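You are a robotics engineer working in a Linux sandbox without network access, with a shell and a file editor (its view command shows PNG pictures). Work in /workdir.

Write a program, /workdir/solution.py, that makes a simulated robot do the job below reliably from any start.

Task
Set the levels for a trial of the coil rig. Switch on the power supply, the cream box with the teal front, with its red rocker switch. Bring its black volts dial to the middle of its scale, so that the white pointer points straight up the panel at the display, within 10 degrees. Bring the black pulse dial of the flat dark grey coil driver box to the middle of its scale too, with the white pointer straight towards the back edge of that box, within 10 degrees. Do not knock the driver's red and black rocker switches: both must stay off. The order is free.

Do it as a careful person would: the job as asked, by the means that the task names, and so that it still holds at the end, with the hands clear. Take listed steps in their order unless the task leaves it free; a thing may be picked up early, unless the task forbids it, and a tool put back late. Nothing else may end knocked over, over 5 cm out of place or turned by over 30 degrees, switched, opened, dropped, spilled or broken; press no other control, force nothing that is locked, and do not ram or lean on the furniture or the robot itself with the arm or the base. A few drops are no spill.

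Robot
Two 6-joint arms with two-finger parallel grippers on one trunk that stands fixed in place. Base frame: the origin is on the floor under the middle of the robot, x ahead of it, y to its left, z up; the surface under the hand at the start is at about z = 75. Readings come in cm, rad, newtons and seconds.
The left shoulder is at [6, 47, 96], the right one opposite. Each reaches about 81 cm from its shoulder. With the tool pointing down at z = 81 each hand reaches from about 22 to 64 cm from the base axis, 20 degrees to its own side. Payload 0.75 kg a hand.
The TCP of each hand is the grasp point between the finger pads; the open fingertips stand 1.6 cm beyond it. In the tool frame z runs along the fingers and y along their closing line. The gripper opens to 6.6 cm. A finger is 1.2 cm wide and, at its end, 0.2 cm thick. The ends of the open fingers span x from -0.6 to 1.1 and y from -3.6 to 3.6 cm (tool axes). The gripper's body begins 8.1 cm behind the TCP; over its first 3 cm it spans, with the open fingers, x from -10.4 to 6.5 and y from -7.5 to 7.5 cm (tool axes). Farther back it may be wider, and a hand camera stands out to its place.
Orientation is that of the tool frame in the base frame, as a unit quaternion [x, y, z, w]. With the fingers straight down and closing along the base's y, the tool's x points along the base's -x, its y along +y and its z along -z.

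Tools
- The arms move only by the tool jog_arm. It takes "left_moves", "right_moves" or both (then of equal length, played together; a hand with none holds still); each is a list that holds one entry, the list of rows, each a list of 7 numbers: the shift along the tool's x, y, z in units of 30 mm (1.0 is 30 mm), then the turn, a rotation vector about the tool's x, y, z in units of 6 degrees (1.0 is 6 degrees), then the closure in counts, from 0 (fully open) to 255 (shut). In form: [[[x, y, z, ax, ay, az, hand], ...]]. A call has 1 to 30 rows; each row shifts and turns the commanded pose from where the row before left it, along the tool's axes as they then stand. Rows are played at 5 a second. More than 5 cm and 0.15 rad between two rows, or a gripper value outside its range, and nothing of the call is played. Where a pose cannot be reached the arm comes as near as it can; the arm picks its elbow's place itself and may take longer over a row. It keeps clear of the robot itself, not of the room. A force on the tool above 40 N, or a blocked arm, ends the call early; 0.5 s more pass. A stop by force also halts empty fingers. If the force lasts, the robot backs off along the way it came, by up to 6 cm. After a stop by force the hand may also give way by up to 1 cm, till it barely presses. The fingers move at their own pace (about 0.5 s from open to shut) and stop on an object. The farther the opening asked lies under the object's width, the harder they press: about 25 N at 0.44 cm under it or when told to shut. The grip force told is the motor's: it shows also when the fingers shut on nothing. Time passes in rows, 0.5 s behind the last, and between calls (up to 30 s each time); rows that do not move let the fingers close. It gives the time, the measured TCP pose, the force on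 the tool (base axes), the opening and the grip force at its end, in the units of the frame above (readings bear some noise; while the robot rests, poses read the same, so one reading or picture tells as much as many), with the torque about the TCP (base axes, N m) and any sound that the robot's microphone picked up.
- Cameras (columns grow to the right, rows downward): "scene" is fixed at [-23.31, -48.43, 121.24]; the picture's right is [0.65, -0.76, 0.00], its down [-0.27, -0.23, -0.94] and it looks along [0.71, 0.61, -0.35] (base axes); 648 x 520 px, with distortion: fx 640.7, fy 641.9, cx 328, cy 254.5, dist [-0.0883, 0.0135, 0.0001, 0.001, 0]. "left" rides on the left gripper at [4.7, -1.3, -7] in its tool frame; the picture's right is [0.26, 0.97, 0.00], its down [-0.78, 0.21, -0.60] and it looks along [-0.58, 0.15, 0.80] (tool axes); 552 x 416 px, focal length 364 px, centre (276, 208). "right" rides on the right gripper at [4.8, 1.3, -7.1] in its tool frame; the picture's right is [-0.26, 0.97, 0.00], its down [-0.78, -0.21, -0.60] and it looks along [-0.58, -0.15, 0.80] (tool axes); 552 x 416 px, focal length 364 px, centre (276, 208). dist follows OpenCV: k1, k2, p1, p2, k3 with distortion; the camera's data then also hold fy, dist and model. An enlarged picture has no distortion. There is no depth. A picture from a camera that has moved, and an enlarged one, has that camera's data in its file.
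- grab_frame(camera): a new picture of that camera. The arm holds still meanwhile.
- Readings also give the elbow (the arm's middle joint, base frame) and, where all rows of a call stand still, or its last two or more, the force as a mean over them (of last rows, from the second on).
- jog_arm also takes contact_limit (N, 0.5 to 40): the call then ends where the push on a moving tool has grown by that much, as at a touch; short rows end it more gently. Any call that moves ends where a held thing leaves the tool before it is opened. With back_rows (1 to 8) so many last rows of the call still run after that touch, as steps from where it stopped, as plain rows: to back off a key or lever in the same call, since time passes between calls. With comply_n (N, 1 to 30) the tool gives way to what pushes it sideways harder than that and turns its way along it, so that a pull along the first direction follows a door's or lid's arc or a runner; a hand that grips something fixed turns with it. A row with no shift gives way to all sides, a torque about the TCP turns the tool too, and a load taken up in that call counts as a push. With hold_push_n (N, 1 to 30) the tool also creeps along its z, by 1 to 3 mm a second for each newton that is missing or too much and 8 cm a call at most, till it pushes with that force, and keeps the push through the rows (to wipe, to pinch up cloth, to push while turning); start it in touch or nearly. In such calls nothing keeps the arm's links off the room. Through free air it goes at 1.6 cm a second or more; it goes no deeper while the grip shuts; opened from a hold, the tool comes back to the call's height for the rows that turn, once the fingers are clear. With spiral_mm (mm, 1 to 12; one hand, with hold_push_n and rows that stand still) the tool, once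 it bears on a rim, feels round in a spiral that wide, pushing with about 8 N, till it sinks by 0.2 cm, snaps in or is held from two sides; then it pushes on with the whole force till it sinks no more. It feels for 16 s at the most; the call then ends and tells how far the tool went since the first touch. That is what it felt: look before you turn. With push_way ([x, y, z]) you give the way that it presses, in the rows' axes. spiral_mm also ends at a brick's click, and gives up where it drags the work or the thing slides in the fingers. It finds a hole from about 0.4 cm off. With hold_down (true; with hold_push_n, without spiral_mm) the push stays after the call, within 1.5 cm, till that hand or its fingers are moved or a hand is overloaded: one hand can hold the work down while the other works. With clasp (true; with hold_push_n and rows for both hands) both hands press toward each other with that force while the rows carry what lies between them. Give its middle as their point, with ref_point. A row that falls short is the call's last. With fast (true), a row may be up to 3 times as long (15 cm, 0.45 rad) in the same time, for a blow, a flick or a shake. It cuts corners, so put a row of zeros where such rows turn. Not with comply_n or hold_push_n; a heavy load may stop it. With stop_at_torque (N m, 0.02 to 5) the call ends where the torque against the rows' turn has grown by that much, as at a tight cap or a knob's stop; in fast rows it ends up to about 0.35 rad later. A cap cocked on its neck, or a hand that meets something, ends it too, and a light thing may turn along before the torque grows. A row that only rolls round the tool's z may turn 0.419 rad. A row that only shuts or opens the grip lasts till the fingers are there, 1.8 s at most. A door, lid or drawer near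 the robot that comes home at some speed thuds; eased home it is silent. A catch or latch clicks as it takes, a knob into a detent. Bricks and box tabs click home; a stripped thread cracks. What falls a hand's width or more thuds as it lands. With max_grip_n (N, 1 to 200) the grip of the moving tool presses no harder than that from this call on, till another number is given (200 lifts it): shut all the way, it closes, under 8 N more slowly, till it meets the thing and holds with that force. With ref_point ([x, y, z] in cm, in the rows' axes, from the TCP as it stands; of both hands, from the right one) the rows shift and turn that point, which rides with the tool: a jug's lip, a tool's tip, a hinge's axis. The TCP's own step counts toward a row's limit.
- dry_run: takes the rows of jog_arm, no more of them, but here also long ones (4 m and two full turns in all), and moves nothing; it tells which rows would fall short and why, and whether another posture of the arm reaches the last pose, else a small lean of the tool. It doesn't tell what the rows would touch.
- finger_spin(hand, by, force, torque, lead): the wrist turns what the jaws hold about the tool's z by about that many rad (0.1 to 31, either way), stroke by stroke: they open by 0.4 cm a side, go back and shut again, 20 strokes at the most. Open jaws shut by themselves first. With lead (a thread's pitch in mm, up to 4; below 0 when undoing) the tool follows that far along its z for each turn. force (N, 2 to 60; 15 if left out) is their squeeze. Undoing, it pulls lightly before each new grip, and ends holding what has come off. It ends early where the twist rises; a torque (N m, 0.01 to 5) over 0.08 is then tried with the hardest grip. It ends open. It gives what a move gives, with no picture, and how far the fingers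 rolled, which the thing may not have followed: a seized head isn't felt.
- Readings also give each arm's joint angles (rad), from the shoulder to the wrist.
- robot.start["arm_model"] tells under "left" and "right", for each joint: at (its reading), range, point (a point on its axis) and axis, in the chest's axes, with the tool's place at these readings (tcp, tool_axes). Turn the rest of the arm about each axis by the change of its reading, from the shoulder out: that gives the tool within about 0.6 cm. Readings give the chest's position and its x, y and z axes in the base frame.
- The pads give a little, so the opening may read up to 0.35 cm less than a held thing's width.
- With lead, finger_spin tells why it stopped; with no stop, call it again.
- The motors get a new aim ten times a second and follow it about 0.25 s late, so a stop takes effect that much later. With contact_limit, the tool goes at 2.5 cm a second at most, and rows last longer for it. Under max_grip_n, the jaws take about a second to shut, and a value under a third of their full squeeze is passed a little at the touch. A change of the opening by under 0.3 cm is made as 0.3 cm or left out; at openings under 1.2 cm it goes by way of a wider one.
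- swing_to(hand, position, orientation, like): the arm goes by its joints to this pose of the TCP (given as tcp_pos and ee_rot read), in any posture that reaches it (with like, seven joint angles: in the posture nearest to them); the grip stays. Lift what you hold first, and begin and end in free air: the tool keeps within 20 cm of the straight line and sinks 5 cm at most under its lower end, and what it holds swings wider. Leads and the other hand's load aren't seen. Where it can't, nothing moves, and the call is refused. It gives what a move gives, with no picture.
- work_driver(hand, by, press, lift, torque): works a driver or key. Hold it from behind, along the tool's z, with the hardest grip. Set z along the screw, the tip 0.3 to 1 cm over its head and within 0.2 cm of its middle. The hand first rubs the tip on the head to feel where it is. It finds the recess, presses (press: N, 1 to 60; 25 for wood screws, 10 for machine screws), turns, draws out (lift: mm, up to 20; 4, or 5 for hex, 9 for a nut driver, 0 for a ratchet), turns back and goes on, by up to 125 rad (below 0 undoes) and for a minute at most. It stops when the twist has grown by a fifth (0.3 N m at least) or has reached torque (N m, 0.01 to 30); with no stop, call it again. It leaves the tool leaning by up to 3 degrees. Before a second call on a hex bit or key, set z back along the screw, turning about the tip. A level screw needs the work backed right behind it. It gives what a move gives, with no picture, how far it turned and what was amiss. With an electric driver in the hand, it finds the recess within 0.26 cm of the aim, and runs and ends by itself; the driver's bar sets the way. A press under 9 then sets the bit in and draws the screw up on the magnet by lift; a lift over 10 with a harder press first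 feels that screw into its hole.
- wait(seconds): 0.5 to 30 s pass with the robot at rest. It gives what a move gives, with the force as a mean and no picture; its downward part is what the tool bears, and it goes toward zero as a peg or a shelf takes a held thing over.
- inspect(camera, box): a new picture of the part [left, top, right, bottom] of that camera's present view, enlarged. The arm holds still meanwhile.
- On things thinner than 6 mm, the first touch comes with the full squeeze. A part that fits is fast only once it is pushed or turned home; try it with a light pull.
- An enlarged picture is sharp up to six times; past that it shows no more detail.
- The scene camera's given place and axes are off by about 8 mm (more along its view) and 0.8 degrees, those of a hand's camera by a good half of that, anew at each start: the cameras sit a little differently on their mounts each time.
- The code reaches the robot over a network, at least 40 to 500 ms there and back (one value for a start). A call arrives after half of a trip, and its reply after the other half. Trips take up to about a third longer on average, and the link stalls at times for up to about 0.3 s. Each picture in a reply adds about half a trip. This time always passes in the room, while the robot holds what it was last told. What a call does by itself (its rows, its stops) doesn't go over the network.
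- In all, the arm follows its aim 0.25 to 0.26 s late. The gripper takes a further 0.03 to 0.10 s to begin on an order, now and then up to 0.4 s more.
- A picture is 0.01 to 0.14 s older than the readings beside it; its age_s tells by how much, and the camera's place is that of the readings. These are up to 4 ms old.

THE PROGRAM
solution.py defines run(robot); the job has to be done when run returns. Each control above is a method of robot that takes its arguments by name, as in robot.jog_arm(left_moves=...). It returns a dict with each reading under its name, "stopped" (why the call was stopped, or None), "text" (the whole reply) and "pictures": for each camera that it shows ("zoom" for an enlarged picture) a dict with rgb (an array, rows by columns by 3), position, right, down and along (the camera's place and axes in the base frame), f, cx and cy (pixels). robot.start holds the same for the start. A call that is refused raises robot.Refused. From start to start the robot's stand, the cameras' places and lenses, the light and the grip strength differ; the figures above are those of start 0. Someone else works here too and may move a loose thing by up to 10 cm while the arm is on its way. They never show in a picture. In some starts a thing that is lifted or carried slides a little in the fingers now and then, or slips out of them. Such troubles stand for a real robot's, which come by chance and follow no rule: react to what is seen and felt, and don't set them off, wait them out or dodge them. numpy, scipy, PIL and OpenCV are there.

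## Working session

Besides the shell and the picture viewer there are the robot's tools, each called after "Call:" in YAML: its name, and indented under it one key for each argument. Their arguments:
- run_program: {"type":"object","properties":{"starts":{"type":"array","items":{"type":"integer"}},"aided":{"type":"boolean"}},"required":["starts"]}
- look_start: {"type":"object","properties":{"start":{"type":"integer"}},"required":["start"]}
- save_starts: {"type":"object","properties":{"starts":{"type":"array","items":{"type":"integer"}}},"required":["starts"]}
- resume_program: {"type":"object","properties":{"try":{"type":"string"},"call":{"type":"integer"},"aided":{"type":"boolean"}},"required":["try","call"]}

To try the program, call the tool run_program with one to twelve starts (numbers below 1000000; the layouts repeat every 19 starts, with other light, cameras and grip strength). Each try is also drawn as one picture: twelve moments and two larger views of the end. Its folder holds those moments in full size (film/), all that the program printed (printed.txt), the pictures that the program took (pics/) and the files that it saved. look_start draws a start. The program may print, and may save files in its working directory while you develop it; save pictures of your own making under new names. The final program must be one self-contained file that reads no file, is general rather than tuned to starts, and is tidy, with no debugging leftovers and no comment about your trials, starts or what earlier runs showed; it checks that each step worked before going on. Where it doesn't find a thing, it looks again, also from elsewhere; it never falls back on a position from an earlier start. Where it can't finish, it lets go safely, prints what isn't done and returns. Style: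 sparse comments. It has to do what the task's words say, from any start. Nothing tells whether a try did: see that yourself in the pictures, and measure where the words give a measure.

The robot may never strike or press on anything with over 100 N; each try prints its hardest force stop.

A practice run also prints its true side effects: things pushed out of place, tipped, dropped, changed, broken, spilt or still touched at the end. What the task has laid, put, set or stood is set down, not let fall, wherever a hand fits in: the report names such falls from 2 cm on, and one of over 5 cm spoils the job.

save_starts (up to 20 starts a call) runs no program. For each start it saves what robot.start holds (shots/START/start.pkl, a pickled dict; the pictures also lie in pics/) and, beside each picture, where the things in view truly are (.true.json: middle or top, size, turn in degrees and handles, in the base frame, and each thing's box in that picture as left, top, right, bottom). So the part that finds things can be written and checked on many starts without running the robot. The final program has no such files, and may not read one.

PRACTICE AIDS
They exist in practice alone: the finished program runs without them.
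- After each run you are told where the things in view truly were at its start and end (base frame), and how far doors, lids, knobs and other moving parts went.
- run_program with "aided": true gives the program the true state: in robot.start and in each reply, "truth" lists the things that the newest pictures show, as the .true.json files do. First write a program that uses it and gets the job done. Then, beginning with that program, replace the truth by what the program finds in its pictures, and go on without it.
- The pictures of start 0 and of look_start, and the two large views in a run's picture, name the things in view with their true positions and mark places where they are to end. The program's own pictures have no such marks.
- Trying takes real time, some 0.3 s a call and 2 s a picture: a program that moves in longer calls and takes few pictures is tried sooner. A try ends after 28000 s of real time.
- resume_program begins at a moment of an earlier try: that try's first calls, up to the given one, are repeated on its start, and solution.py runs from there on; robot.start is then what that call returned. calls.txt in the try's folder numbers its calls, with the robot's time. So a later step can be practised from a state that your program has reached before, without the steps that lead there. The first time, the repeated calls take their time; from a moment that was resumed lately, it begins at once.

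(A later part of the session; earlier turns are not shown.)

```bash
cd /workdir; cat > tab.py <<'E'
import json,pickle,glob,numpy as np
for s in range(19):
    T={}
    for c in ['scene','left','right']:
        for t in json.load(open(f'shots/{s}/pics/000_{c}.true.json'))['things']:
            T.setdefault(t['name'],t)
    st=pickle.load(open(f'shots/{s}/start.pkl','rb'))
    print(s,'L',st['left_tcp_pos'],'R',st['right_tcp_pos'],'chest',st['chest position'], 'cam',st['pictures']['scene']['position'])
    for n in ['bench power supply','supply power switch','volts dial','pulse dial','arm switch','auto switch','fire button']:
        t=T.get(n)
        if t: print('    ',n,{k:v for k,v in t.items() if k not in('name','box','moves','shut_open')})
    print('    others',[ (n,t['centre']) for n,t in T.items() if n not in ['bench power supply','supply power switch','volts dial','pulse dial','arm switch','auto switch','fire button'] and 'ball' not in n])
E
python3 tab.py
python3 -c "
from PIL import Image
for c,(w,h) in dict(scene=(648,520),left=(552,416),right=(552,416)).items():
  for k in range(3):
    M=Image.new('RGB',(w*3,h*3))
    for i in range(9):
        s=k*9+i
        if s<19: M.paste(Image.open(f'shots/{s}/pics/000_{c}.png'),(i%3*w,i//3*h))
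    M.save(f'pics/m_{c}{k}.png')
"
```

```text
0 L [38.75, 15.71, 98.28] R [32.79, -13.48, 103.35] chest [0.01, -0.0, 96.0] cam [-23.31 -48.43 121.24]
     bench power supply {'centre': [52.9, 6.0, 81.2], 'size': [12.0, 12.5, 15.2], 'yaw': -90.0, 'tilt': 90, 'foot_top_z': [75.0, 87.5]}
     supply power switch {'centre': [46.1, 10.1, 78.0], 'handles': [[45.6, 10.1, 78.7]], 'axis': [0.0, -1.0, 0.0], 'pivot': [46.3, 10.1, 78.0], 'now': 8.0}
     volts dial {'centre': [45.6, 5.6, 80.5], 'handles': [[45.3, 5.6, 80.5]], 'axis': [1.0, 0.0, 0.0], 'pivot': [46.5, 5.6, 80.5], 'now': -100.0}
     pulse dial {'centre': [44.4, -24.0, 80.5], 'handles': [[44.4, -24.0, 80.8]], 'axis': [0.0, 0.0, -1.0], 'pivot': [44.4, -24.0, 79.6], 'now': -60.0}
     arm switch {'centre': [43.5, -12.8, 80.0], 'handles': [[44.2, -12.8, 80.5]], 'axis': [0.0, -1.0, 0.0], 'pivot': [43.5, -12.8, 79.8], 'now': 8.0}
     auto switch {'centre': [43.5, -16.2, 80.0], 'handles': [[44.2, -16.2, 80.5]], 'axis': [0.0, -1.0, 0.0], 'pivot': [43.5, -16.2, 79.8], 'now': 8.0}
     fire button {'centre': [43.5, -19.7, 79.7], 'handles': [[43.5, -19.7, 79.8]], 'axis': [0.0, 0.0, -1.0], 'now': -0.0}
    others [('sensor circuit board', [43.0, 17.5, 75.8]), ('soldering iron', [50.4, 25.5, 79.0]), ('banana plug', [44.8, 3.2, 77.0])]
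1 L [37.19, 19.13, 97.43] R [32.49, -14.1, 100.76] chest [0.02, 0.02, 96.0] cam [ 61.1   66.32 107.61]
     bench power supply {'centre': [62.9, 6.0, 81.2], 'size': [12.0, 12.5, 15.2], 'yaw': -90.0, 'tilt': 90, 'foot_top_z': [75.0, 87.5]}
     supply power switch {'centre': [56.1, 10.1, 78.0], 'handles': [[55.6, 10.1, 78.7]], 'axis': [0.0, -1.0, 0.0], 'pivot': [56.3, 10.1, 78.0], 'now': 8.0}
     volts dial {'centre': [55.6, 5.6, 80.5], 'handles': [[55.3, 5.6, 80.5]], 'axis': [1.0, 0.0, 0.0], 'pivot': [56.5, 5.6, 80.5], 'now': -100.0}
     pulse dial {'centre': [54.4, -24.0, 80.5], 'handles': [[54.4, -24.0, 80.8]], 'axis': [0.0, 0.0, -1.0], 'pivot': [54.4, -24.0, 79.6], 'now': -60.0}
     arm switch {'centre': [53.5, -12.8, 80.0], 'handles': [[54.2, -12.8, 80.5]], 'axis': [0.0, -1.0, 0.0], 'pivot': [53.5, -12.8, 79.8], 'now': 8.0}
     auto switch {'centre': [53.5, -16.2, 80.0], 'handles': [[54.2, -16.2, 80.5]], 'axis': [0.0, -1.0, 0.0], 'pivot': [53.5, -16.2, 79.8], 'now': 8.0}
     fire button {'centre': [53.5, -19.7, 79.7], 'handles': [[53.5, -19.7, 79.8]], 'axis': [0.0, 0.0, -1.0], 'now': -0.0}
    others [('sensor circuit board', [53.0, 17.5, 75.8]), ('soldering iron', [60.4, 25.5, 79.0]), ('banana plug', [54.8, 3.2, 77.0]), ('soldering iron cord', [51.1, 37.5, 75.7]), ('heat dial', [60.5, 35.8, 83.4])]
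2 L [32.73, 13.55, 102.79] R [39.6, -13.35, 96.0] chest [-0.01, 0.01, 96.01] cam [ 19.46  64.69 106.96]
     bench power supply {'centre': [57.9, 6.0, 81.2], 'size': [12.0, 12.5, 15.2], 'yaw': -90.0, 'tilt': 90, 'foot_top_z': [75.0, 87.5]}
     supply power switch {'centre': [51.1, 10.1, 78.0], 'handles': [[50.6, 10.1, 78.7]], 'axis': [0.0, -1.0, 0.0], 'pivot': [51.3, 10.1, 78.0], 'now': 8.0}
     volts dial {'centre': [50.6, 5.6, 80.5], 'handles': [[50.3, 5.6, 80.5]], 'axis': [1.0, 0.0, 0.0], 'pivot': [51.5, 5.6, 80.5], 'now': -100.0}
     pulse dial {'centre': [49.4, -24.0, 80.5], 'handles': [[49.4, -24.0, 80.8]], 'axis': [0.0, 0.0, -1.0], 'pivot': [49.4, -24.0, 79.6], 'now': -60.0}
     arm switch {'centre': [48.5, -12.8, 80.0], 'handles': [[49.2, -12.8, 80.5]], 'axis': [0.0, -1.0, 0.0], 'pivot': [48.5, -12.8, 79.8], 'now': 8.0}
     auto switch {'centre': [48.5, -16.2, 80.0], 'handles': [[49.2, -16.2, 80.5]], 'axis': [0.0, -1.0, 0.0], 'pivot': [48.5, -16.2, 79.8], 'now': 8.0}
     fire button {'centre': [48.5, -19.7, 79.7], 'handles': [[48.5, -19.7, 79.8]], 'axis': [0.0, 0.0, -1.0], 'now': -0.0}
    others [('driver power plug', [55.3, -12.6, 81.7]), ('power lead', [52.0, -6.1, 78.8]), ('coil driver', [51.5, -19.0, 78.1]), ('fuse carrier', [55.1, -25.0, 81.3]), ('banana plug', [49.8, 1.3, 77.0]), ('sensor circuit board', [48.0, 17.5, 75.8]), ('soldering iron', [55.4, 25.5, 79.0])]
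3 L [39.53, 13.53, 97.41] R [32.14, -14.85, 100.97] chest [-0.0, -0.0, 95.99] cam [ 23.05  63.45 116.87]
     bench power supply {'centre': [52.9, 6.0, 81.2], 'size': [12.0, 12.5, 15.2], 'yaw': -90.0, 'tilt': 90, 'foot_top_z': [75.0, 87.5]}
     supply power switch {'centre': [46.1, 10.1, 78.0], 'handles': [[45.6, 10.1, 78.7]], 'axis': [0.0, -1.0, 0.0], 'pivot': [46.3, 10.1, 78.0], 'now': 8.0}
     volts dial {'centre': [45.6, 5.6, 80.5], 'handles': [[45.3, 5.6, 80.5]], 'axis': [1.0, 0.0, 0.0], 'pivot': [46.5, 5.6, 80.5], 'now': -100.0}
     pulse dial {'centre': [44.4, -24.0, 80.5], 'handles': [[44.4, -24.0, 80.8]], 'axis': [0.0, 0.0, -1.0], 'pivot': [44.4, -24.0, 79.6], 'now': -60.0}
     arm switch {'centre': [43.5, -12.8, 80.0], 'handles': [[44.2, -12.8, 80.5]], 'axis': [0.0, -1.0, 0.0], 'pivot': [43.5, -12.8, 79.8], 'now': 8.0}
     auto switch {'centre': [43.5, -16.2, 80.0], 'handles': [[44.2, -16.2, 80.5]], 'axis': [0.0, -1.0, 0.0], 'pivot': [43.5, -16.2, 79.8], 'now': 8.0}
     fire button {'centre': [43.5, -19.7, 79.7], 'handles': [[43.5, -19.7, 79.8]], 'axis': [0.0, 0.0, -1.0], 'now': -0.0}
    others [('sensor circuit board', [43.0, 17.5, 75.8]), ('soldering iron', [50.4, 25.5, 79.0]), ('banana plug', [44.8, 3.2, 77.0])]
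4 L [32.47, 14.19, 100.06] R [32.14, -14.92, 102.19] chest [0.02, 0.01, 96.0] cam [ 11.14 -67.63 118.65]
     bench power supply {'centre': [62.9, 6.0, 81.2], 'size': [12.0, 12.5, 15.2], 'yaw': -90.0, 'tilt': 90, 'foot_top_z': [75.0, 87.5]}
     supply power switch {'centre': [56.1, 10.1, 78.0], 'handles': [[55.6, 10.1, 78.7]], 'axis': [0.0, -1.0, 0.0], 'pivot': [56.3, 10.1, 78.0], 'now': 8.0}
     volts dial {'centre': [55.6, 5.6, 80.5], 'handles': [[55.3, 5.6, 80.5]], 'axis': [1.0, 0.0, 0.0], 'pivot': [56.5, 5.6, 80.5], 'now': -100.0}
     pulse dial {'centre': [54.4, -24.0, 80.5], 'handles': [[54.4, -24.0, 80.8]], 'axis': [0.0, 0.0, -1.0], 'pivot': [54.4, -24.0, 79.6], 'now': -60.0}
     arm switch {'centre': [53.5, -12.8, 80.0], 'handles': [[54.2, -12.8, 80.5]], 'axis': [0.0, -1.0, 0.0], 'pivot': [53.5, -12.8, 79.8], 'now': 8.0}
     auto switch {'centre': [53.5, -16.2, 80.0], 'handles': [[54.2, -16.2, 80.5]], 'axis': [0.0, -1.0, 0.0], 'pivot': [53.5, -16.2, 79.8], 'now': 8.0}
     fire button {'centre': [53.5, -19.7, 79.7], 'handles': [[53.5, -19.7, 79.8]], 'axis': [0.0, 0.0, -1.0], 'now': -0.0}
    others [('sensor circuit board', [53.0, 17.5, 75.8]), ('banana plug', [54.8, 3.2, 77.0]), ('driver power plug', [60.3, -12.6, 81.7]), ('coil driver', [56.5, -19.0, 78.1]), ('soldering iron', [60.4, 25.5, 79.0]), ('power lead', [57.0, -6.1, 78.8]), ('fuse carrier', [60.1, -25.0, 81.3])]
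5 L [37.43, 18.71, 99.98] R [43.63, -21.75, 95.62] chest [-0.01, -0.0, 95.99] cam [ 16.51 -72.64 109.15]
     supply power switch {'centre': [51.1, 10.1, 78.0], 'handles': [[50.6, 10.1, 78.7]], 'axis': [0.0, -1.0, 0.0], 'pivot': [51.3, 10.1, 78.0], 'now': 8.0}
     volts dial {'centre': [50.6, 5.6, 80.5], 'handles': [[50.3, 5.6, 80.5]], 'axis': [1.0, 0.0, 0.0], 'pivot': [51.5, 5.6, 80.5], 'now': -100.0}
     pulse dial {'centre': [49.4, -24.0, 80.5], 'handles': [[49.4, -24.0, 80.8]], 'axis': [0.0, 0.0, -1.0], 'pivot': [49.4, -24.0, 79.6], 'now': -60.0}
     arm switch {'centre': [48.5, -12.8, 80.0], 'handles': [[49.2, -12.8, 80.5]], 'axis': [0.0, -1.0, 0.0], 'pivot': [48.5, -12.8, 79.8], 'now': 8.0}
     auto switch {'centre': [48.5, -16.2, 80.0], 'handles': [[49.2, -16.2, 80.5]], 'axis': [0.0, -1.0, 0.0], 'pivot': [48.5, -16.2, 79.8], 'now': 8.0}
     fire button {'centre': [48.5, -19.7, 79.7], 'handles': [[48.5, -19.7, 79.8]], 'axis': [0.0, 0.0, -1.0], 'now': -0.0}
    others [('fuse carrier', [55.1, -25.0, 81.3]), ('coil driver', [51.5, -19.0, 78.1]), ('driver power plug', [55.3, -12.6, 81.7]), ('power lead', [52.0, -6.1, 78.8]), ('sensor circuit board', [48.0, 17.5, 75.8]), ('soldering iron', [55.4, 25.5, 79.0]), ('pliers handle', [59.4, -33.5, 75.5]), ('long-nose pliers', [58.0, -36.6, 75.5]), ('banana plug', [49.8, 3.2, 77.0])]
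6 L [41.52, 21.79, 99.84] R [37.49, -18.51, 98.63] chest [-0.01, 0.01, 95.99] cam [-22.97 -49.02 121.6 ]
     supply power switch {'centre': [46.1, 10.1, 78.0], 'handles': [[45.6, 10.1, 78.7]], 'axis': [0.0, -1.0, 0.0], 'pivot': [46.3, 10.1, 78.0], 'now': 8.0}
     volts dial {'centre': [45.6, 5.6, 80.5], 'handles': [[45.3, 5.6, 80.5]], 'axis': [1.0, 0.0, 0.0], 'pivot': [46.5, 5.6, 80.5], 'now': -100.0}
     pulse dial {'centre': [44.4, -24.0, 80.5], 'handles': [[44.4, -24.0, 80.8]], 'axis': [0.0, 0.0, -1.0], 'pivot': [44.4, -24.0, 79.6], 'now': -60.0}
     arm switch {'centre': [43.5, -12.8, 80.0], 'handles': [[44.2, -12.8, 80.5]], 'axis': [0.0, -1.0, 0.0], 'pivot': [43.5, -12.8, 79.8], 'now': 8.0}
     auto switch {'centre': [43.5, -16.2, 80.0], 'handles': [[44.2, -16.2, 80.5]], 'axis': [0.0, -1.0, 0.0], 'pivot': [43.5, -16.2, 79.8], 'now': 8.0}
     fire button {'centre': [43.5, -19.7, 79.7], 'handles': [[43.5, -19.7, 79.8]], 'axis': [0.0, 0.0, -1.0], 'now': -0.0}
    others [('driver power plug', [50.3, -12.6, 81.7]), ('fuse carrier', [50.1, -25.0, 81.3]), ('soldering iron', [50.4, 25.5, 79.0]), ('coil driver', [46.5, -19.0, 78.1]), ('heat dial', [50.5, 35.8, 83.4]), ('sensor circuit board', [43.0, 17.5, 75.8]), ('power lead', [47.0, -6.2, 78.8])]
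7 L [39.3, 14.18, 97.01] R [38.1, -17.32, 93.95] chest [-0.01, 0.0, 96.0] cam [ 61.25  62.58 106.89]
     bench power supply {'centre': [62.9, 6.0, 81.2], 'size': [12.0, 12.5, 15.2], 'yaw': -90.0, 'tilt': 90, 'foot_top_z': [75.0, 87.5]}
     supply power switch {'centre': [56.1, 10.1, 78.0], 'handles': [[55.6, 10.1, 78.7]], 'axis': [0.0, -1.0, 0.0], 'pivot': [56.3, 10.1, 78.0], 'now': 8.0}
     volts dial {'centre': [55.6, 5.6, 80.5], 'handles': [[55.3, 5.6, 80.5]], 'axis': [1.0, 0.0, 0.0], 'pivot': [56.5, 5.6, 80.5], 'now': -100.0}
     pulse dial {'centre': [54.4, -24.0, 80.5], 'handles': [[54.4, -24.0, 80.8]], 'axis': [0.0, 0.0, -1.0], 'pivot': [54.4, -24.0, 79.6], 'now': -60.0}
     arm switch {'centre': [53.5, -12.8, 80.0], 'handles': [[54.2, -12.8, 80.5]], 'axis': [0.0, -1.0, 0.0], 'pivot': [53.5, -12.8, 79.8], 'now': 8.0}
     auto switch {'centre': [53.5, -16.2, 80.0], 'handles': [[54.2, -16.2, 80.5]], 'axis': [0.0, -1.0, 0.0], 'pivot': [53.5, -16.2, 79.8], 'now': 8.0}
     fire button {'centre': [53.5, -19.7, 79.7], 'handles': [[53.5, -19.7, 79.8]], 'axis': [0.0, 0.0, -1.0], 'now': -0.0}
    others [('sensor circuit board', [53.0, 17.5, 75.8]), ('coil driver', [56.5, -19.0, 78.1]), ('driver power plug', [60.3, -12.6, 81.7]), ('fuse carrier', [60.1, -25.0, 81.3]), ('power lead', [57.0, -6.2, 78.8]), ('banana plug', [54.8, 3.2, 77.0]), ('soldering iron', [60.4, 25.5, 79.0])]
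8 L [33.53, 11.5, 103.07] R [32.09, -14.93, 104.33] chest [0.01, -0.01, 96.0] cam [ -2.22 -99.32 131.89]
     bench power supply {'centre': [57.9, 6.0, 81.2], 'size': [12.0, 12.5, 15.2], 'yaw': -90.0, 'tilt': 90, 'foot_top_z': [75.0, 87.5]}
     supply power switch {'centre': [51.1, 10.1, 78.0], 'handles': [[50.6, 10.1, 78.7]], 'axis': [0.0, -1.0, 0.0], 'pivot': [51.3, 10.1, 78.0], 'now': 8.0}
     volts dial {'centre': [50.6, 5.6, 80.5], 'handles': [[50.3, 5.6, 80.5]], 'axis': [1.0, 0.0, 0.0], 'pivot': [51.5, 5.6, 80.5], 'now': -100.0}
     pulse dial {'centre': [49.4, -24.0, 80.5], 'handles': [[49.4, -24.0, 80.8]], 'axis': [0.0, 0.0, -1.0], 'pivot': [49.4, -24.0, 79.6], 'now': -60.0}
     arm switch {'centre': [48.5, -12.8, 80.0], 'handles': [[49.2, -12.8, 80.5]], 'axis': [0.0, -1.0, 0.0], 'pivot': [48.5, -12.8, 79.8], 'now': 8.0}
     auto switch {'centre': [48.5, -16.2, 80.0], 'handles': [[49.2, -16.2, 80.5]], 'axis': [0.0, -1.0, 0.0], 'pivot': [48.5, -16.2, 79.8], 'now': 8.0}
     fire button {'centre': [48.5, -19.7, 79.7], 'handles': [[48.5, -19.7, 79.8]], 'axis': [0.0, 0.0, -1.0], 'now': -0.0}
    others [('banana plug', [49.8, 3.2, 77.0]), ('sensor circuit board', [48.0, 17.5, 75.8]), ('driver power plug', [55.3, -12.6, 81.7]), ('coil driver', [51.5, -19.0, 78.1]), ('power lead', [52.0, -6.2, 78.8]), ('fuse carrier', [55.1, -25.0, 81.3]), ('soldering iron', [55.4, 25.5, 79.0])]
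9 L [39.56, 13.42, 93.42] R [39.0, -14.94, 97.45] chest [0.0, 0.0, 95.98] cam [-16.05  51.38 107.55]
     bench power supply {'centre': [52.9, 6.0, 81.2], 'size': [12.0, 12.5, 15.2], 'yaw': -90.0, 'tilt': 90, 'foot_top_z': [75.0, 87.5]}
     supply power switch {'centre': [46.1, 10.1, 78.0], 'handles': [[45.6, 10.1, 78.7]], 'axis': [0.0, -1.0, 0.0], 'pivot': [46.3, 10.1, 78.0], 'now': 8.0}
     volts dial {'centre': [45.6, 5.6, 80.5], 'handles': [[45.3, 5.6, 80.5]], 'axis': [1.0, 0.0, 0.0], 'pivot': [46.5, 5.6, 80.5], 'now': -100.0}
     pulse dial {'centre': [44.4, -24.0, 80.5], 'handles': [[44.4, -24.0, 80.8]], 'axis': [0.0, 0.0, -1.0], 'pivot': [44.4, -24.0, 79.6], 'now': -60.0}
     arm switch {'centre': [43.5, -12.8, 80.0], 'handles': [[44.2, -12.8, 80.5]], 'axis': [0.0, -1.0, 0.0], 'pivot': [43.5, -12.8, 79.8], 'now': 8.0}
     auto switch {'centre': [43.5, -16.2, 80.0], 'handles': [[44.2, -16.2, 80.5]], 'axis': [0.0, -1.0, 0.0], 'pivot': [43.5, -16.2, 79.8], 'now': 8.0}
     fire button {'centre': [43.5, -19.7, 79.7], 'handles': [[43.5, -19.7, 79.8]], 'axis': [0.0, 0.0, -1.0], 'now': -0.0}
    others [('sensor circuit board', [43.0, 17.5, 75.8]), ('driver power plug', [50.3, -12.6, 81.7]), ('soldering iron', [50.4, 25.5, 79.0]), ('banana plug', [44.8, 3.2, 77.0]), ('fuse carrier', [50.1, -25.0, 81.3]), ('coil driver', [46.5, -19.0, 78.1])]
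10 L [45.24, 23.6, 93.88] R [37.64, -18.26, 100.6] chest [0.02, -0.01, 96.01] cam [-17.85 -48.21 113.36]
     supply power switch {'centre': [56.1, 10.1, 78.0], 'handles': [[55.6, 10.1, 78.7]], 'axis': [0.0, -1.0, 0.0], 'pivot': [56.3, 10.1, 78.0], 'now': 8.0}
     volts dial {'centre': [55.6, 5.6, 80.5], 'handles': [[55.3, 5.6, 80.5]], 'axis': [1.0, 0.0, 0.0], 'pivot': [56.5, 5.6, 80.5], 'now': -100.0}
     pulse dial {'centre': [54.4, -24.0, 80.5], 'handles': [[54.4, -24.0, 80.8]], 'axis': [0.0, 0.0, -1.0], 'pivot': [54.4, -24.0, 79.6], 'now': -60.0}
     arm switch {'centre': [53.5, -12.8, 80.0], 'handles': [[54.2, -12.8, 80.5]], 'axis': [0.0, -1.0, 0.0], 'pivot': [53.5, -12.8, 79.8], 'now': 8.0}
     auto switch {'centre': [53.5, -16.2, 80.0], 'handles': [[54.2, -16.2, 80.5]], 'axis': [0.0, -1.0, 0.0], 'pivot': [53.5, -16.2, 79.8], 'now': 8.0}
    others [('soldering iron', [60.4, 25.5, 79.0]), ('sensor circuit board', [53.0, 17.5, 75.8]), ('heat dial', [60.5, 35.8, 83.4]), ('soldering iron cord', [51.1, 37.5, 75.7]), ('soldering iron rest', [62.5, 25.5, 77.5]), ('soldering station heater switch', [60.3, 41.2, 82.9]), ('soldering station power switch', [57.6, 40.8, 78.6])]
11 L [32.33, 14.4, 101.0] R [33.73, -10.76, 101.08] chest [0.0, 0.01, 96.0] cam [ 25.35  66.22 107.48]
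     bench power supply {'centre': [57.9, 6.0, 81.2], 'size': [12.0, 12.5, 15.2], 'yaw': -90.0, 'tilt': 90, 'foot_top_z': [75.0, 87.5]}
     supply power switch {'centre': [51.1, 10.1, 78.0], 'handles': [[50.6, 10.1, 78.7]], 'axis': [0.0, -1.0, 0.0], 'pivot': [51.3, 10.1, 78.0], 'now': 8.0}
     volts dial {'centre': [50.6, 5.6, 80.5], 'handles': [[50.3, 5.6, 80.5]], 'axis': [1.0, 0.0, 0.0], 'pivot': [51.5, 5.6, 80.5], 'now': -100.0}
     pulse dial {'centre': [49.4, -24.0, 80.5], 'handles': [[49.4, -24.0, 80.8]], 'axis': [0.0, 0.0, -1.0], 'pivot': [49.4, -24.0, 79.6], 'now': -60.0}
     arm switch {'centre': [48.5, -12.8, 80.0], 'handles': [[49.2, -12.8, 80.5]], 'axis': [0.0, -1.0, 0.0], 'pivot': [48.5, -12.8, 79.8], 'now': 8.0}
     auto switch {'centre': [48.5, -16.2, 80.0], 'handles': [[49.2, -16.2, 80.5]], 'axis': [0.0, -1.0, 0.0], 'pivot': [48.5, -16.2, 79.8], 'now': 8.0}
     fire button {'centre': [48.5, -19.7, 79.7], 'handles': [[48.5, -19.7, 79.8]], 'axis': [0.0, 0.0, -1.0], 'now': -0.0}
    others [('driver power plug', [55.3, -12.6, 81.7]), ('power lead', [52.0, -6.2, 78.8]), ('sensor circuit board', [48.0, 17.5, 75.8]), ('coil driver', [51.5, -19.0, 78.1]), ('banana plug', [49.8, 1.3, 77.0]), ('soldering iron', [55.4, 25.5, 79.0]), ('fuse carrier', [55.1, -25.0, 81.3])]
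12 L [37.67, 18.17, 100.89] R [39.31, -14.11, 94.63] chest [0.01, 0.02, 95.99] cam [ 20.    68.65 110.  ]
     bench power supply {'centre': [52.9, 6.0, 81.2], 'size': [12.0, 12.5, 15.2], 'yaw': -90.0, 'tilt': 90, 'foot_top_z': [75.0, 87.5]}
     supply power switch {'centre': [46.1, 10.1, 78.0], 'handles': [[45.6, 10.1, 78.7]], 'axis': [0.0, -1.0, 0.0], 'pivot': [46.3, 10.1, 78.0], 'now': 8.0}
     volts dial {'centre': [45.6, 5.6, 80.5], 'handles': [[45.3, 5.6, 80.5]], 'axis': [1.0, 0.0, 0.0], 'pivot': [46.5, 5.6, 80.5], 'now': -100.0}
     pulse dial {'centre': [44.4, -24.0, 80.5], 'handles': [[44.4, -24.0, 80.8]], 'axis': [0.0, 0.0, -1.0], 'pivot': [44.4, -24.0, 79.6], 'now': -60.0}
     arm switch {'centre': [43.5, -12.8, 80.0], 'handles': [[44.2, -12.8, 80.5]], 'axis': [0.0, -1.0, 0.0], 'pivot': [43.5, -12.8, 79.8], 'now': 8.0}
     auto switch {'centre': [43.5, -16.2, 80.0], 'handles': [[44.2, -16.2, 80.5]], 'axis': [0.0, -1.0, 0.0], 'pivot': [43.5, -16.2, 79.8], 'now': 8.0}
     fire button {'centre': [43.5, -19.7, 79.7], 'handles': [[43.5, -19.7, 79.8]], 'axis': [0.0, 0.0, -1.0], 'now': -0.0}
    others [('driver power plug', [50.3, -12.6, 81.7]), ('power lead', [47.0, -6.2, 78.8]), ('coil driver', [46.5, -19.0, 78.1]), ('fuse carrier', [50.1, -25.0, 81.3]), ('banana plug', [44.8, 1.3, 77.0]), ('soldering iron', [50.4, 25.5, 79.0]), ('sensor circuit board', [43.0, 17.5, 75.8])]
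13 L [38.64, 15.78, 93.76] R [32.13, -14.8, 100.49] chest [-0.0, 0.01, 95.98] cam [ 13.11 -72.75 102.65]
     bench power supply {'centre': [62.9, 6.0, 81.2], 'size': [12.0, 12.5, 15.2], 'yaw': -90.0, 'tilt': 90, 'foot_top_z': [75.0, 87.5]}
     supply power switch {'centre': [56.1, 10.1, 78.0], 'handles': [[55.6, 10.1, 78.7]], 'axis': [0.0, -1.0, 0.0], 'pivot': [56.3, 10.1, 78.0], 'now': 8.0}
     volts dial {'centre': [55.6, 5.6, 80.5], 'handles': [[55.3, 5.6, 80.5]], 'axis': [1.0, 0.0, 0.0], 'pivot': [56.5, 5.6, 80.5], 'now': -100.0}
     pulse dial {'centre': [54.4, -24.0, 80.5], 'handles': [[54.4, -24.0, 80.8]], 'axis': [0.0, 0.0, -1.0], 'pivot': [54.4, -24.0, 79.6], 'now': -60.0}
     arm switch {'centre': [53.5, -12.8, 80.0], 'handles': [[54.2, -12.8, 80.5]], 'axis': [0.0, -1.0, 0.0], 'pivot': [53.5, -12.8, 79.8], 'now': 8.0}
     auto switch {'centre': [53.5, -16.2, 80.0], 'handles': [[54.2, -16.2, 80.5]], 'axis': [0.0, -1.0, 0.0], 'pivot': [53.5, -16.2, 79.8], 'now': 8.0}
     fire button {'centre': [53.5, -19.7, 79.7], 'handles': [[53.5, -19.7, 79.8]], 'axis': [0.0, 0.0, -1.0], 'now': -0.0}
    others [('sensor circuit board', [53.0, 17.5, 75.8]), ('soldering iron', [60.4, 25.5, 79.0]), ('banana plug', [54.8, 3.2, 77.0]), ('power lead', [56.8, -5.1, 78.6])]
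14 L [37.1, 19.35, 96.37] R [36.94, -19.6, 96.74] chest [-0.02, -0.0, 95.98] cam [ 40.74  66.23 121.29]
     supply power switch {'centre': [51.1, 10.1, 78.0], 'handles': [[50.6, 10.1, 78.7]], 'axis': [0.0, -1.0, 0.0], 'pivot': [51.3, 10.1, 78.0], 'now': 8.0}
     volts dial {'centre': [50.6, 5.6, 80.5], 'handles': [[50.3, 5.6, 80.5]], 'axis': [1.0, 0.0, 0.0], 'pivot': [51.5, 5.6, 80.5], 'now': -100.0}
     pulse dial {'centre': [49.4, -24.0, 80.5], 'handles': [[49.4, -24.0, 80.8]], 'axis': [0.0, 0.0, -1.0], 'pivot': [49.4, -24.0, 79.6], 'now': -60.0}
     arm switch {'centre': [48.5, -12.8, 80.0], 'handles': [[49.2, -12.8, 80.5]], 'axis': [0.0, -1.0, 0.0], 'pivot': [48.5, -12.8, 79.8], 'now': 8.0}
     auto switch {'centre': [48.5, -16.2, 80.0], 'handles': [[49.2, -16.2, 80.5]], 'axis': [0.0, -1.0, 0.0], 'pivot': [48.5, -16.2, 79.8], 'now': 8.0}
     fire button {'centre': [48.5, -19.7, 79.7], 'handles': [[48.5, -19.7, 79.8]], 'axis': [0.0, 0.0, -1.0], 'now': -0.0}
    others [('sensor circuit board', [48.0, 17.5, 75.8]), ('soldering iron', [55.4, 25.5, 79.0]), ('coil driver', [51.5, -19.0, 78.1]), ('fuse carrier', [55.1, -25.0, 81.3]), ('driver power plug', [55.3, -12.6, 81.7]), ('power lead', [52.0, -6.2, 78.8]), ('heat dial', [55.5, 35.8, 83.4])]
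15 L [36.57, 20.4, 100.86] R [33.13, -12.42, 98.95] chest [0.01, 0.0, 96.0] cam [-14.71 -47.38 120.96]
     supply power switch {'centre': [56.1, 10.1, 78.0], 'handles': [[55.6, 10.1, 78.7]], 'axis': [0.0, -1.0, 0.0], 'pivot': [56.3, 10.1, 78.0], 'now': 8.0}
     volts dial {'centre': [55.6, 5.6, 80.5], 'handles': [[55.3, 5.6, 80.5]], 'axis': [1.0, 0.0, 0.0], 'pivot': [56.5, 5.6, 80.5], 'now': -100.0}
     pulse dial {'centre': [54.4, -24.0, 80.5], 'handles': [[54.4, -24.0, 80.8]], 'axis': [0.0, 0.0, -1.0], 'pivot': [54.4, -24.0, 79.6], 'now': -60.0}
     arm switch {'centre': [53.5, -12.8, 80.0], 'handles': [[54.2, -12.8, 80.5]], 'axis': [0.0, -1.0, 0.0], 'pivot': [53.5, -12.8, 79.8], 'now': 8.0}
     auto switch {'centre': [53.5, -16.2, 80.0], 'handles': [[54.2, -16.2, 80.5]], 'axis': [0.0, -1.0, 0.0], 'pivot': [53.5, -16.2, 79.8], 'now': 8.0}
     fire button {'centre': [53.5, -19.7, 79.7], 'handles': [[53.5, -19.7, 79.8]], 'axis': [0.0, 0.0, -1.0], 'now': -0.0}
    others [('sensor circuit board', [53.0, 17.5, 75.8]), ('soldering iron', [60.4, 25.5, 79.0]), ('power lead', [57.0, -6.2, 78.8]), ('driver power plug', [60.3, -12.6, 81.7]), ('coil driver', [56.5, -19.0, 78.1]), ('banana plug', [54.8, 1.3, 77.0]), ('heat dial', [60.5, 35.8, 83.4]), ('soldering iron cord', [51.1, 37.5, 75.7])]
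16 L [37.59, 18.37, 101.25] R [32.33, -14.36, 102.43] chest [0.01, 0.01, 96.0] cam [ 56.17  64.34 113.15]
     bench power supply {'centre': [57.9, 6.0, 81.2], 'size': [12.0, 12.5, 15.2], 'yaw': -90.0, 'tilt': 90, 'foot_top_z': [75.0, 87.5]}
     supply power switch {'centre': [51.1, 10.1, 78.0], 'handles': [[50.6, 10.1, 78.7]], 'axis': [0.0, -1.0, 0.0], 'pivot': [51.3, 10.1, 78.0], 'now': 8.0}
     volts dial {'centre': [50.6, 5.6, 80.5], 'handles': [[50.3, 5.6, 80.5]], 'axis': [1.0, 0.0, 0.0], 'pivot': [51.5, 5.6, 80.5], 'now': -100.0}
     pulse dial {'centre': [49.4, -24.0, 80.5], 'handles': [[49.4, -24.0, 80.8]], 'axis': [0.0, 0.0, -1.0], 'pivot': [49.4, -24.0, 79.6], 'now': -60.0}
     arm switch {'centre': [48.5, -12.8, 80.0], 'handles': [[49.2, -12.8, 80.5]], 'axis': [0.0, -1.0, 0.0], 'pivot': [48.5, -12.8, 79.8], 'now': 8.0}
     auto switch {'centre': [48.5, -16.2, 80.0], 'handles': [[49.2, -16.2, 80.5]], 'axis': [0.0, -1.0, 0.0], 'pivot': [48.5, -16.2, 79.8], 'now': 8.0}
     fire button {'centre': [48.5, -19.7, 79.7], 'handles': [[48.5, -19.7, 79.8]], 'axis': [0.0, 0.0, -1.0], 'now': -0.0}
    others [('sensor circuit board', [48.0, 17.5, 75.8]), ('soldering iron', [55.4, 25.5, 79.0]), ('driver power plug', [55.3, -12.6, 81.7]), ('heat dial', [55.5, 35.8, 83.4]), ('banana plug', [49.8, 3.2, 77.0]), ('coil driver', [51.5, -19.0, 78.1]), ('power lead', [52.0, -6.2, 78.8])]
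17 L [37.19, 19.1, 96.88] R [38.43, -16.44, 95.66] chest [-0.01, 0.0, 96.0] cam [ 48.84  66.56 115.02]
     supply power switch {'centre': [51.1, 10.1, 78.0], 'handles': [[50.6, 10.1, 78.7]], 'axis': [0.0, -1.0, 0.0], 'pivot': [51.3, 10.1, 78.0], 'now': 8.0}
     volts dial {'centre': [50.6, 5.6, 80.5], 'handles': [[50.3, 5.6, 80.5]], 'axis': [1.0, 0.0, 0.0], 'pivot': [51.5, 5.6, 80.5], 'now': -100.0}
     pulse dial {'centre': [49.4, -24.0, 80.5], 'handles': [[49.4, -24.0, 80.8]], 'axis': [0.0, 0.0, -1.0], 'pivot': [49.4, -24.0, 79.6], 'now': -60.0}
     arm switch {'centre': [48.5, -12.8, 80.0], 'handles': [[49.2, -12.8, 80.5]], 'axis': [0.0, -1.0, 0.0], 'pivot': [48.5, -12.8, 79.8], 'now': 8.0}
     auto switch {'centre': [48.5, -16.2, 80.0], 'handles': [[49.2, -16.2, 80.5]], 'axis': [0.0, -1.0, 0.0], 'pivot': [48.5, -16.2, 79.8], 'now': 8.0}
     fire button {'centre': [48.5, -19.7, 79.7], 'handles': [[48.5, -19.7, 79.8]], 'axis': [0.0, 0.0, -1.0], 'now': -0.0}
    others [('driver power plug', [55.3, -12.6, 81.7]), ('coil driver', [51.5, -19.0, 78.1]), ('fuse carrier', [55.1, -25.0, 81.3]), ('power lead', [52.0, -6.2, 78.8]), ('sensor circuit board', [48.0, 17.5, 75.8]), ('soldering iron', [55.4, 25.5, 79.0]), ('banana plug', [49.8, 1.3, 77.0])]
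18 L [39.2, 14.5, 93.36] R [37.01, -19.56, 102.98] chest [0.01, -0.02, 96.0] cam [-19.   -47.9  120.76]
     bench power supply {'centre': [57.9, 6.0, 81.2], 'size': [12.0, 12.5, 15.2], 'yaw': -90.0, 'tilt': 90, 'foot_top_z': [75.0, 87.5]}
     supply power switch {'centre': [51.1, 10.1, 78.0], 'handles': [[50.6, 10.1, 78.7]], 'axis': [0.0, -1.0, 0.0], 'pivot': [51.3, 10.1, 78.0], 'now': 8.0}
     volts dial {'centre': [50.6, 5.6, 80.5], 'handles': [[50.3, 5.6, 80.5]], 'axis': [1.0, 0.0, 0.0], 'pivot': [51.5, 5.6, 80.5], 'now': -100.0}
     pulse dial {'centre': [49.4, -24.0, 80.5], 'handles': [[49.4, -24.0, 80.8]], 'axis': [0.0, 0.0, -1.0], 'pivot': [49.4, -24.0, 79.6], 'now': -60.0}
     arm switch {'centre': [48.5, -12.8, 80.0], 'handles': [[49.2, -12.8, 80.5]], 'axis': [0.0, -1.0, 0.0], 'pivot': [48.5, -12.8, 79.8], 'now': 8.0}
     auto switch {'centre': [48.5, -16.2, 80.0], 'handles': [[49.2, -16.2, 80.5]], 'axis': [0.0, -1.0, 0.0], 'pivot': [48.5, -16.2, 79.8], 'now': 8.0}
     fire button {'centre': [48.5, -19.7, 79.7], 'handles': [[48.5, -19.7, 79.8]], 'axis': [0.0, 0.0, -1.0], 'now': -0.0}
    others [('sensor circuit board', [48.0, 17.5, 75.8]), ('banana plug', [49.8, 3.2, 77.0]), ('soldering iron', [55.4, 25.5, 79.0])]
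```

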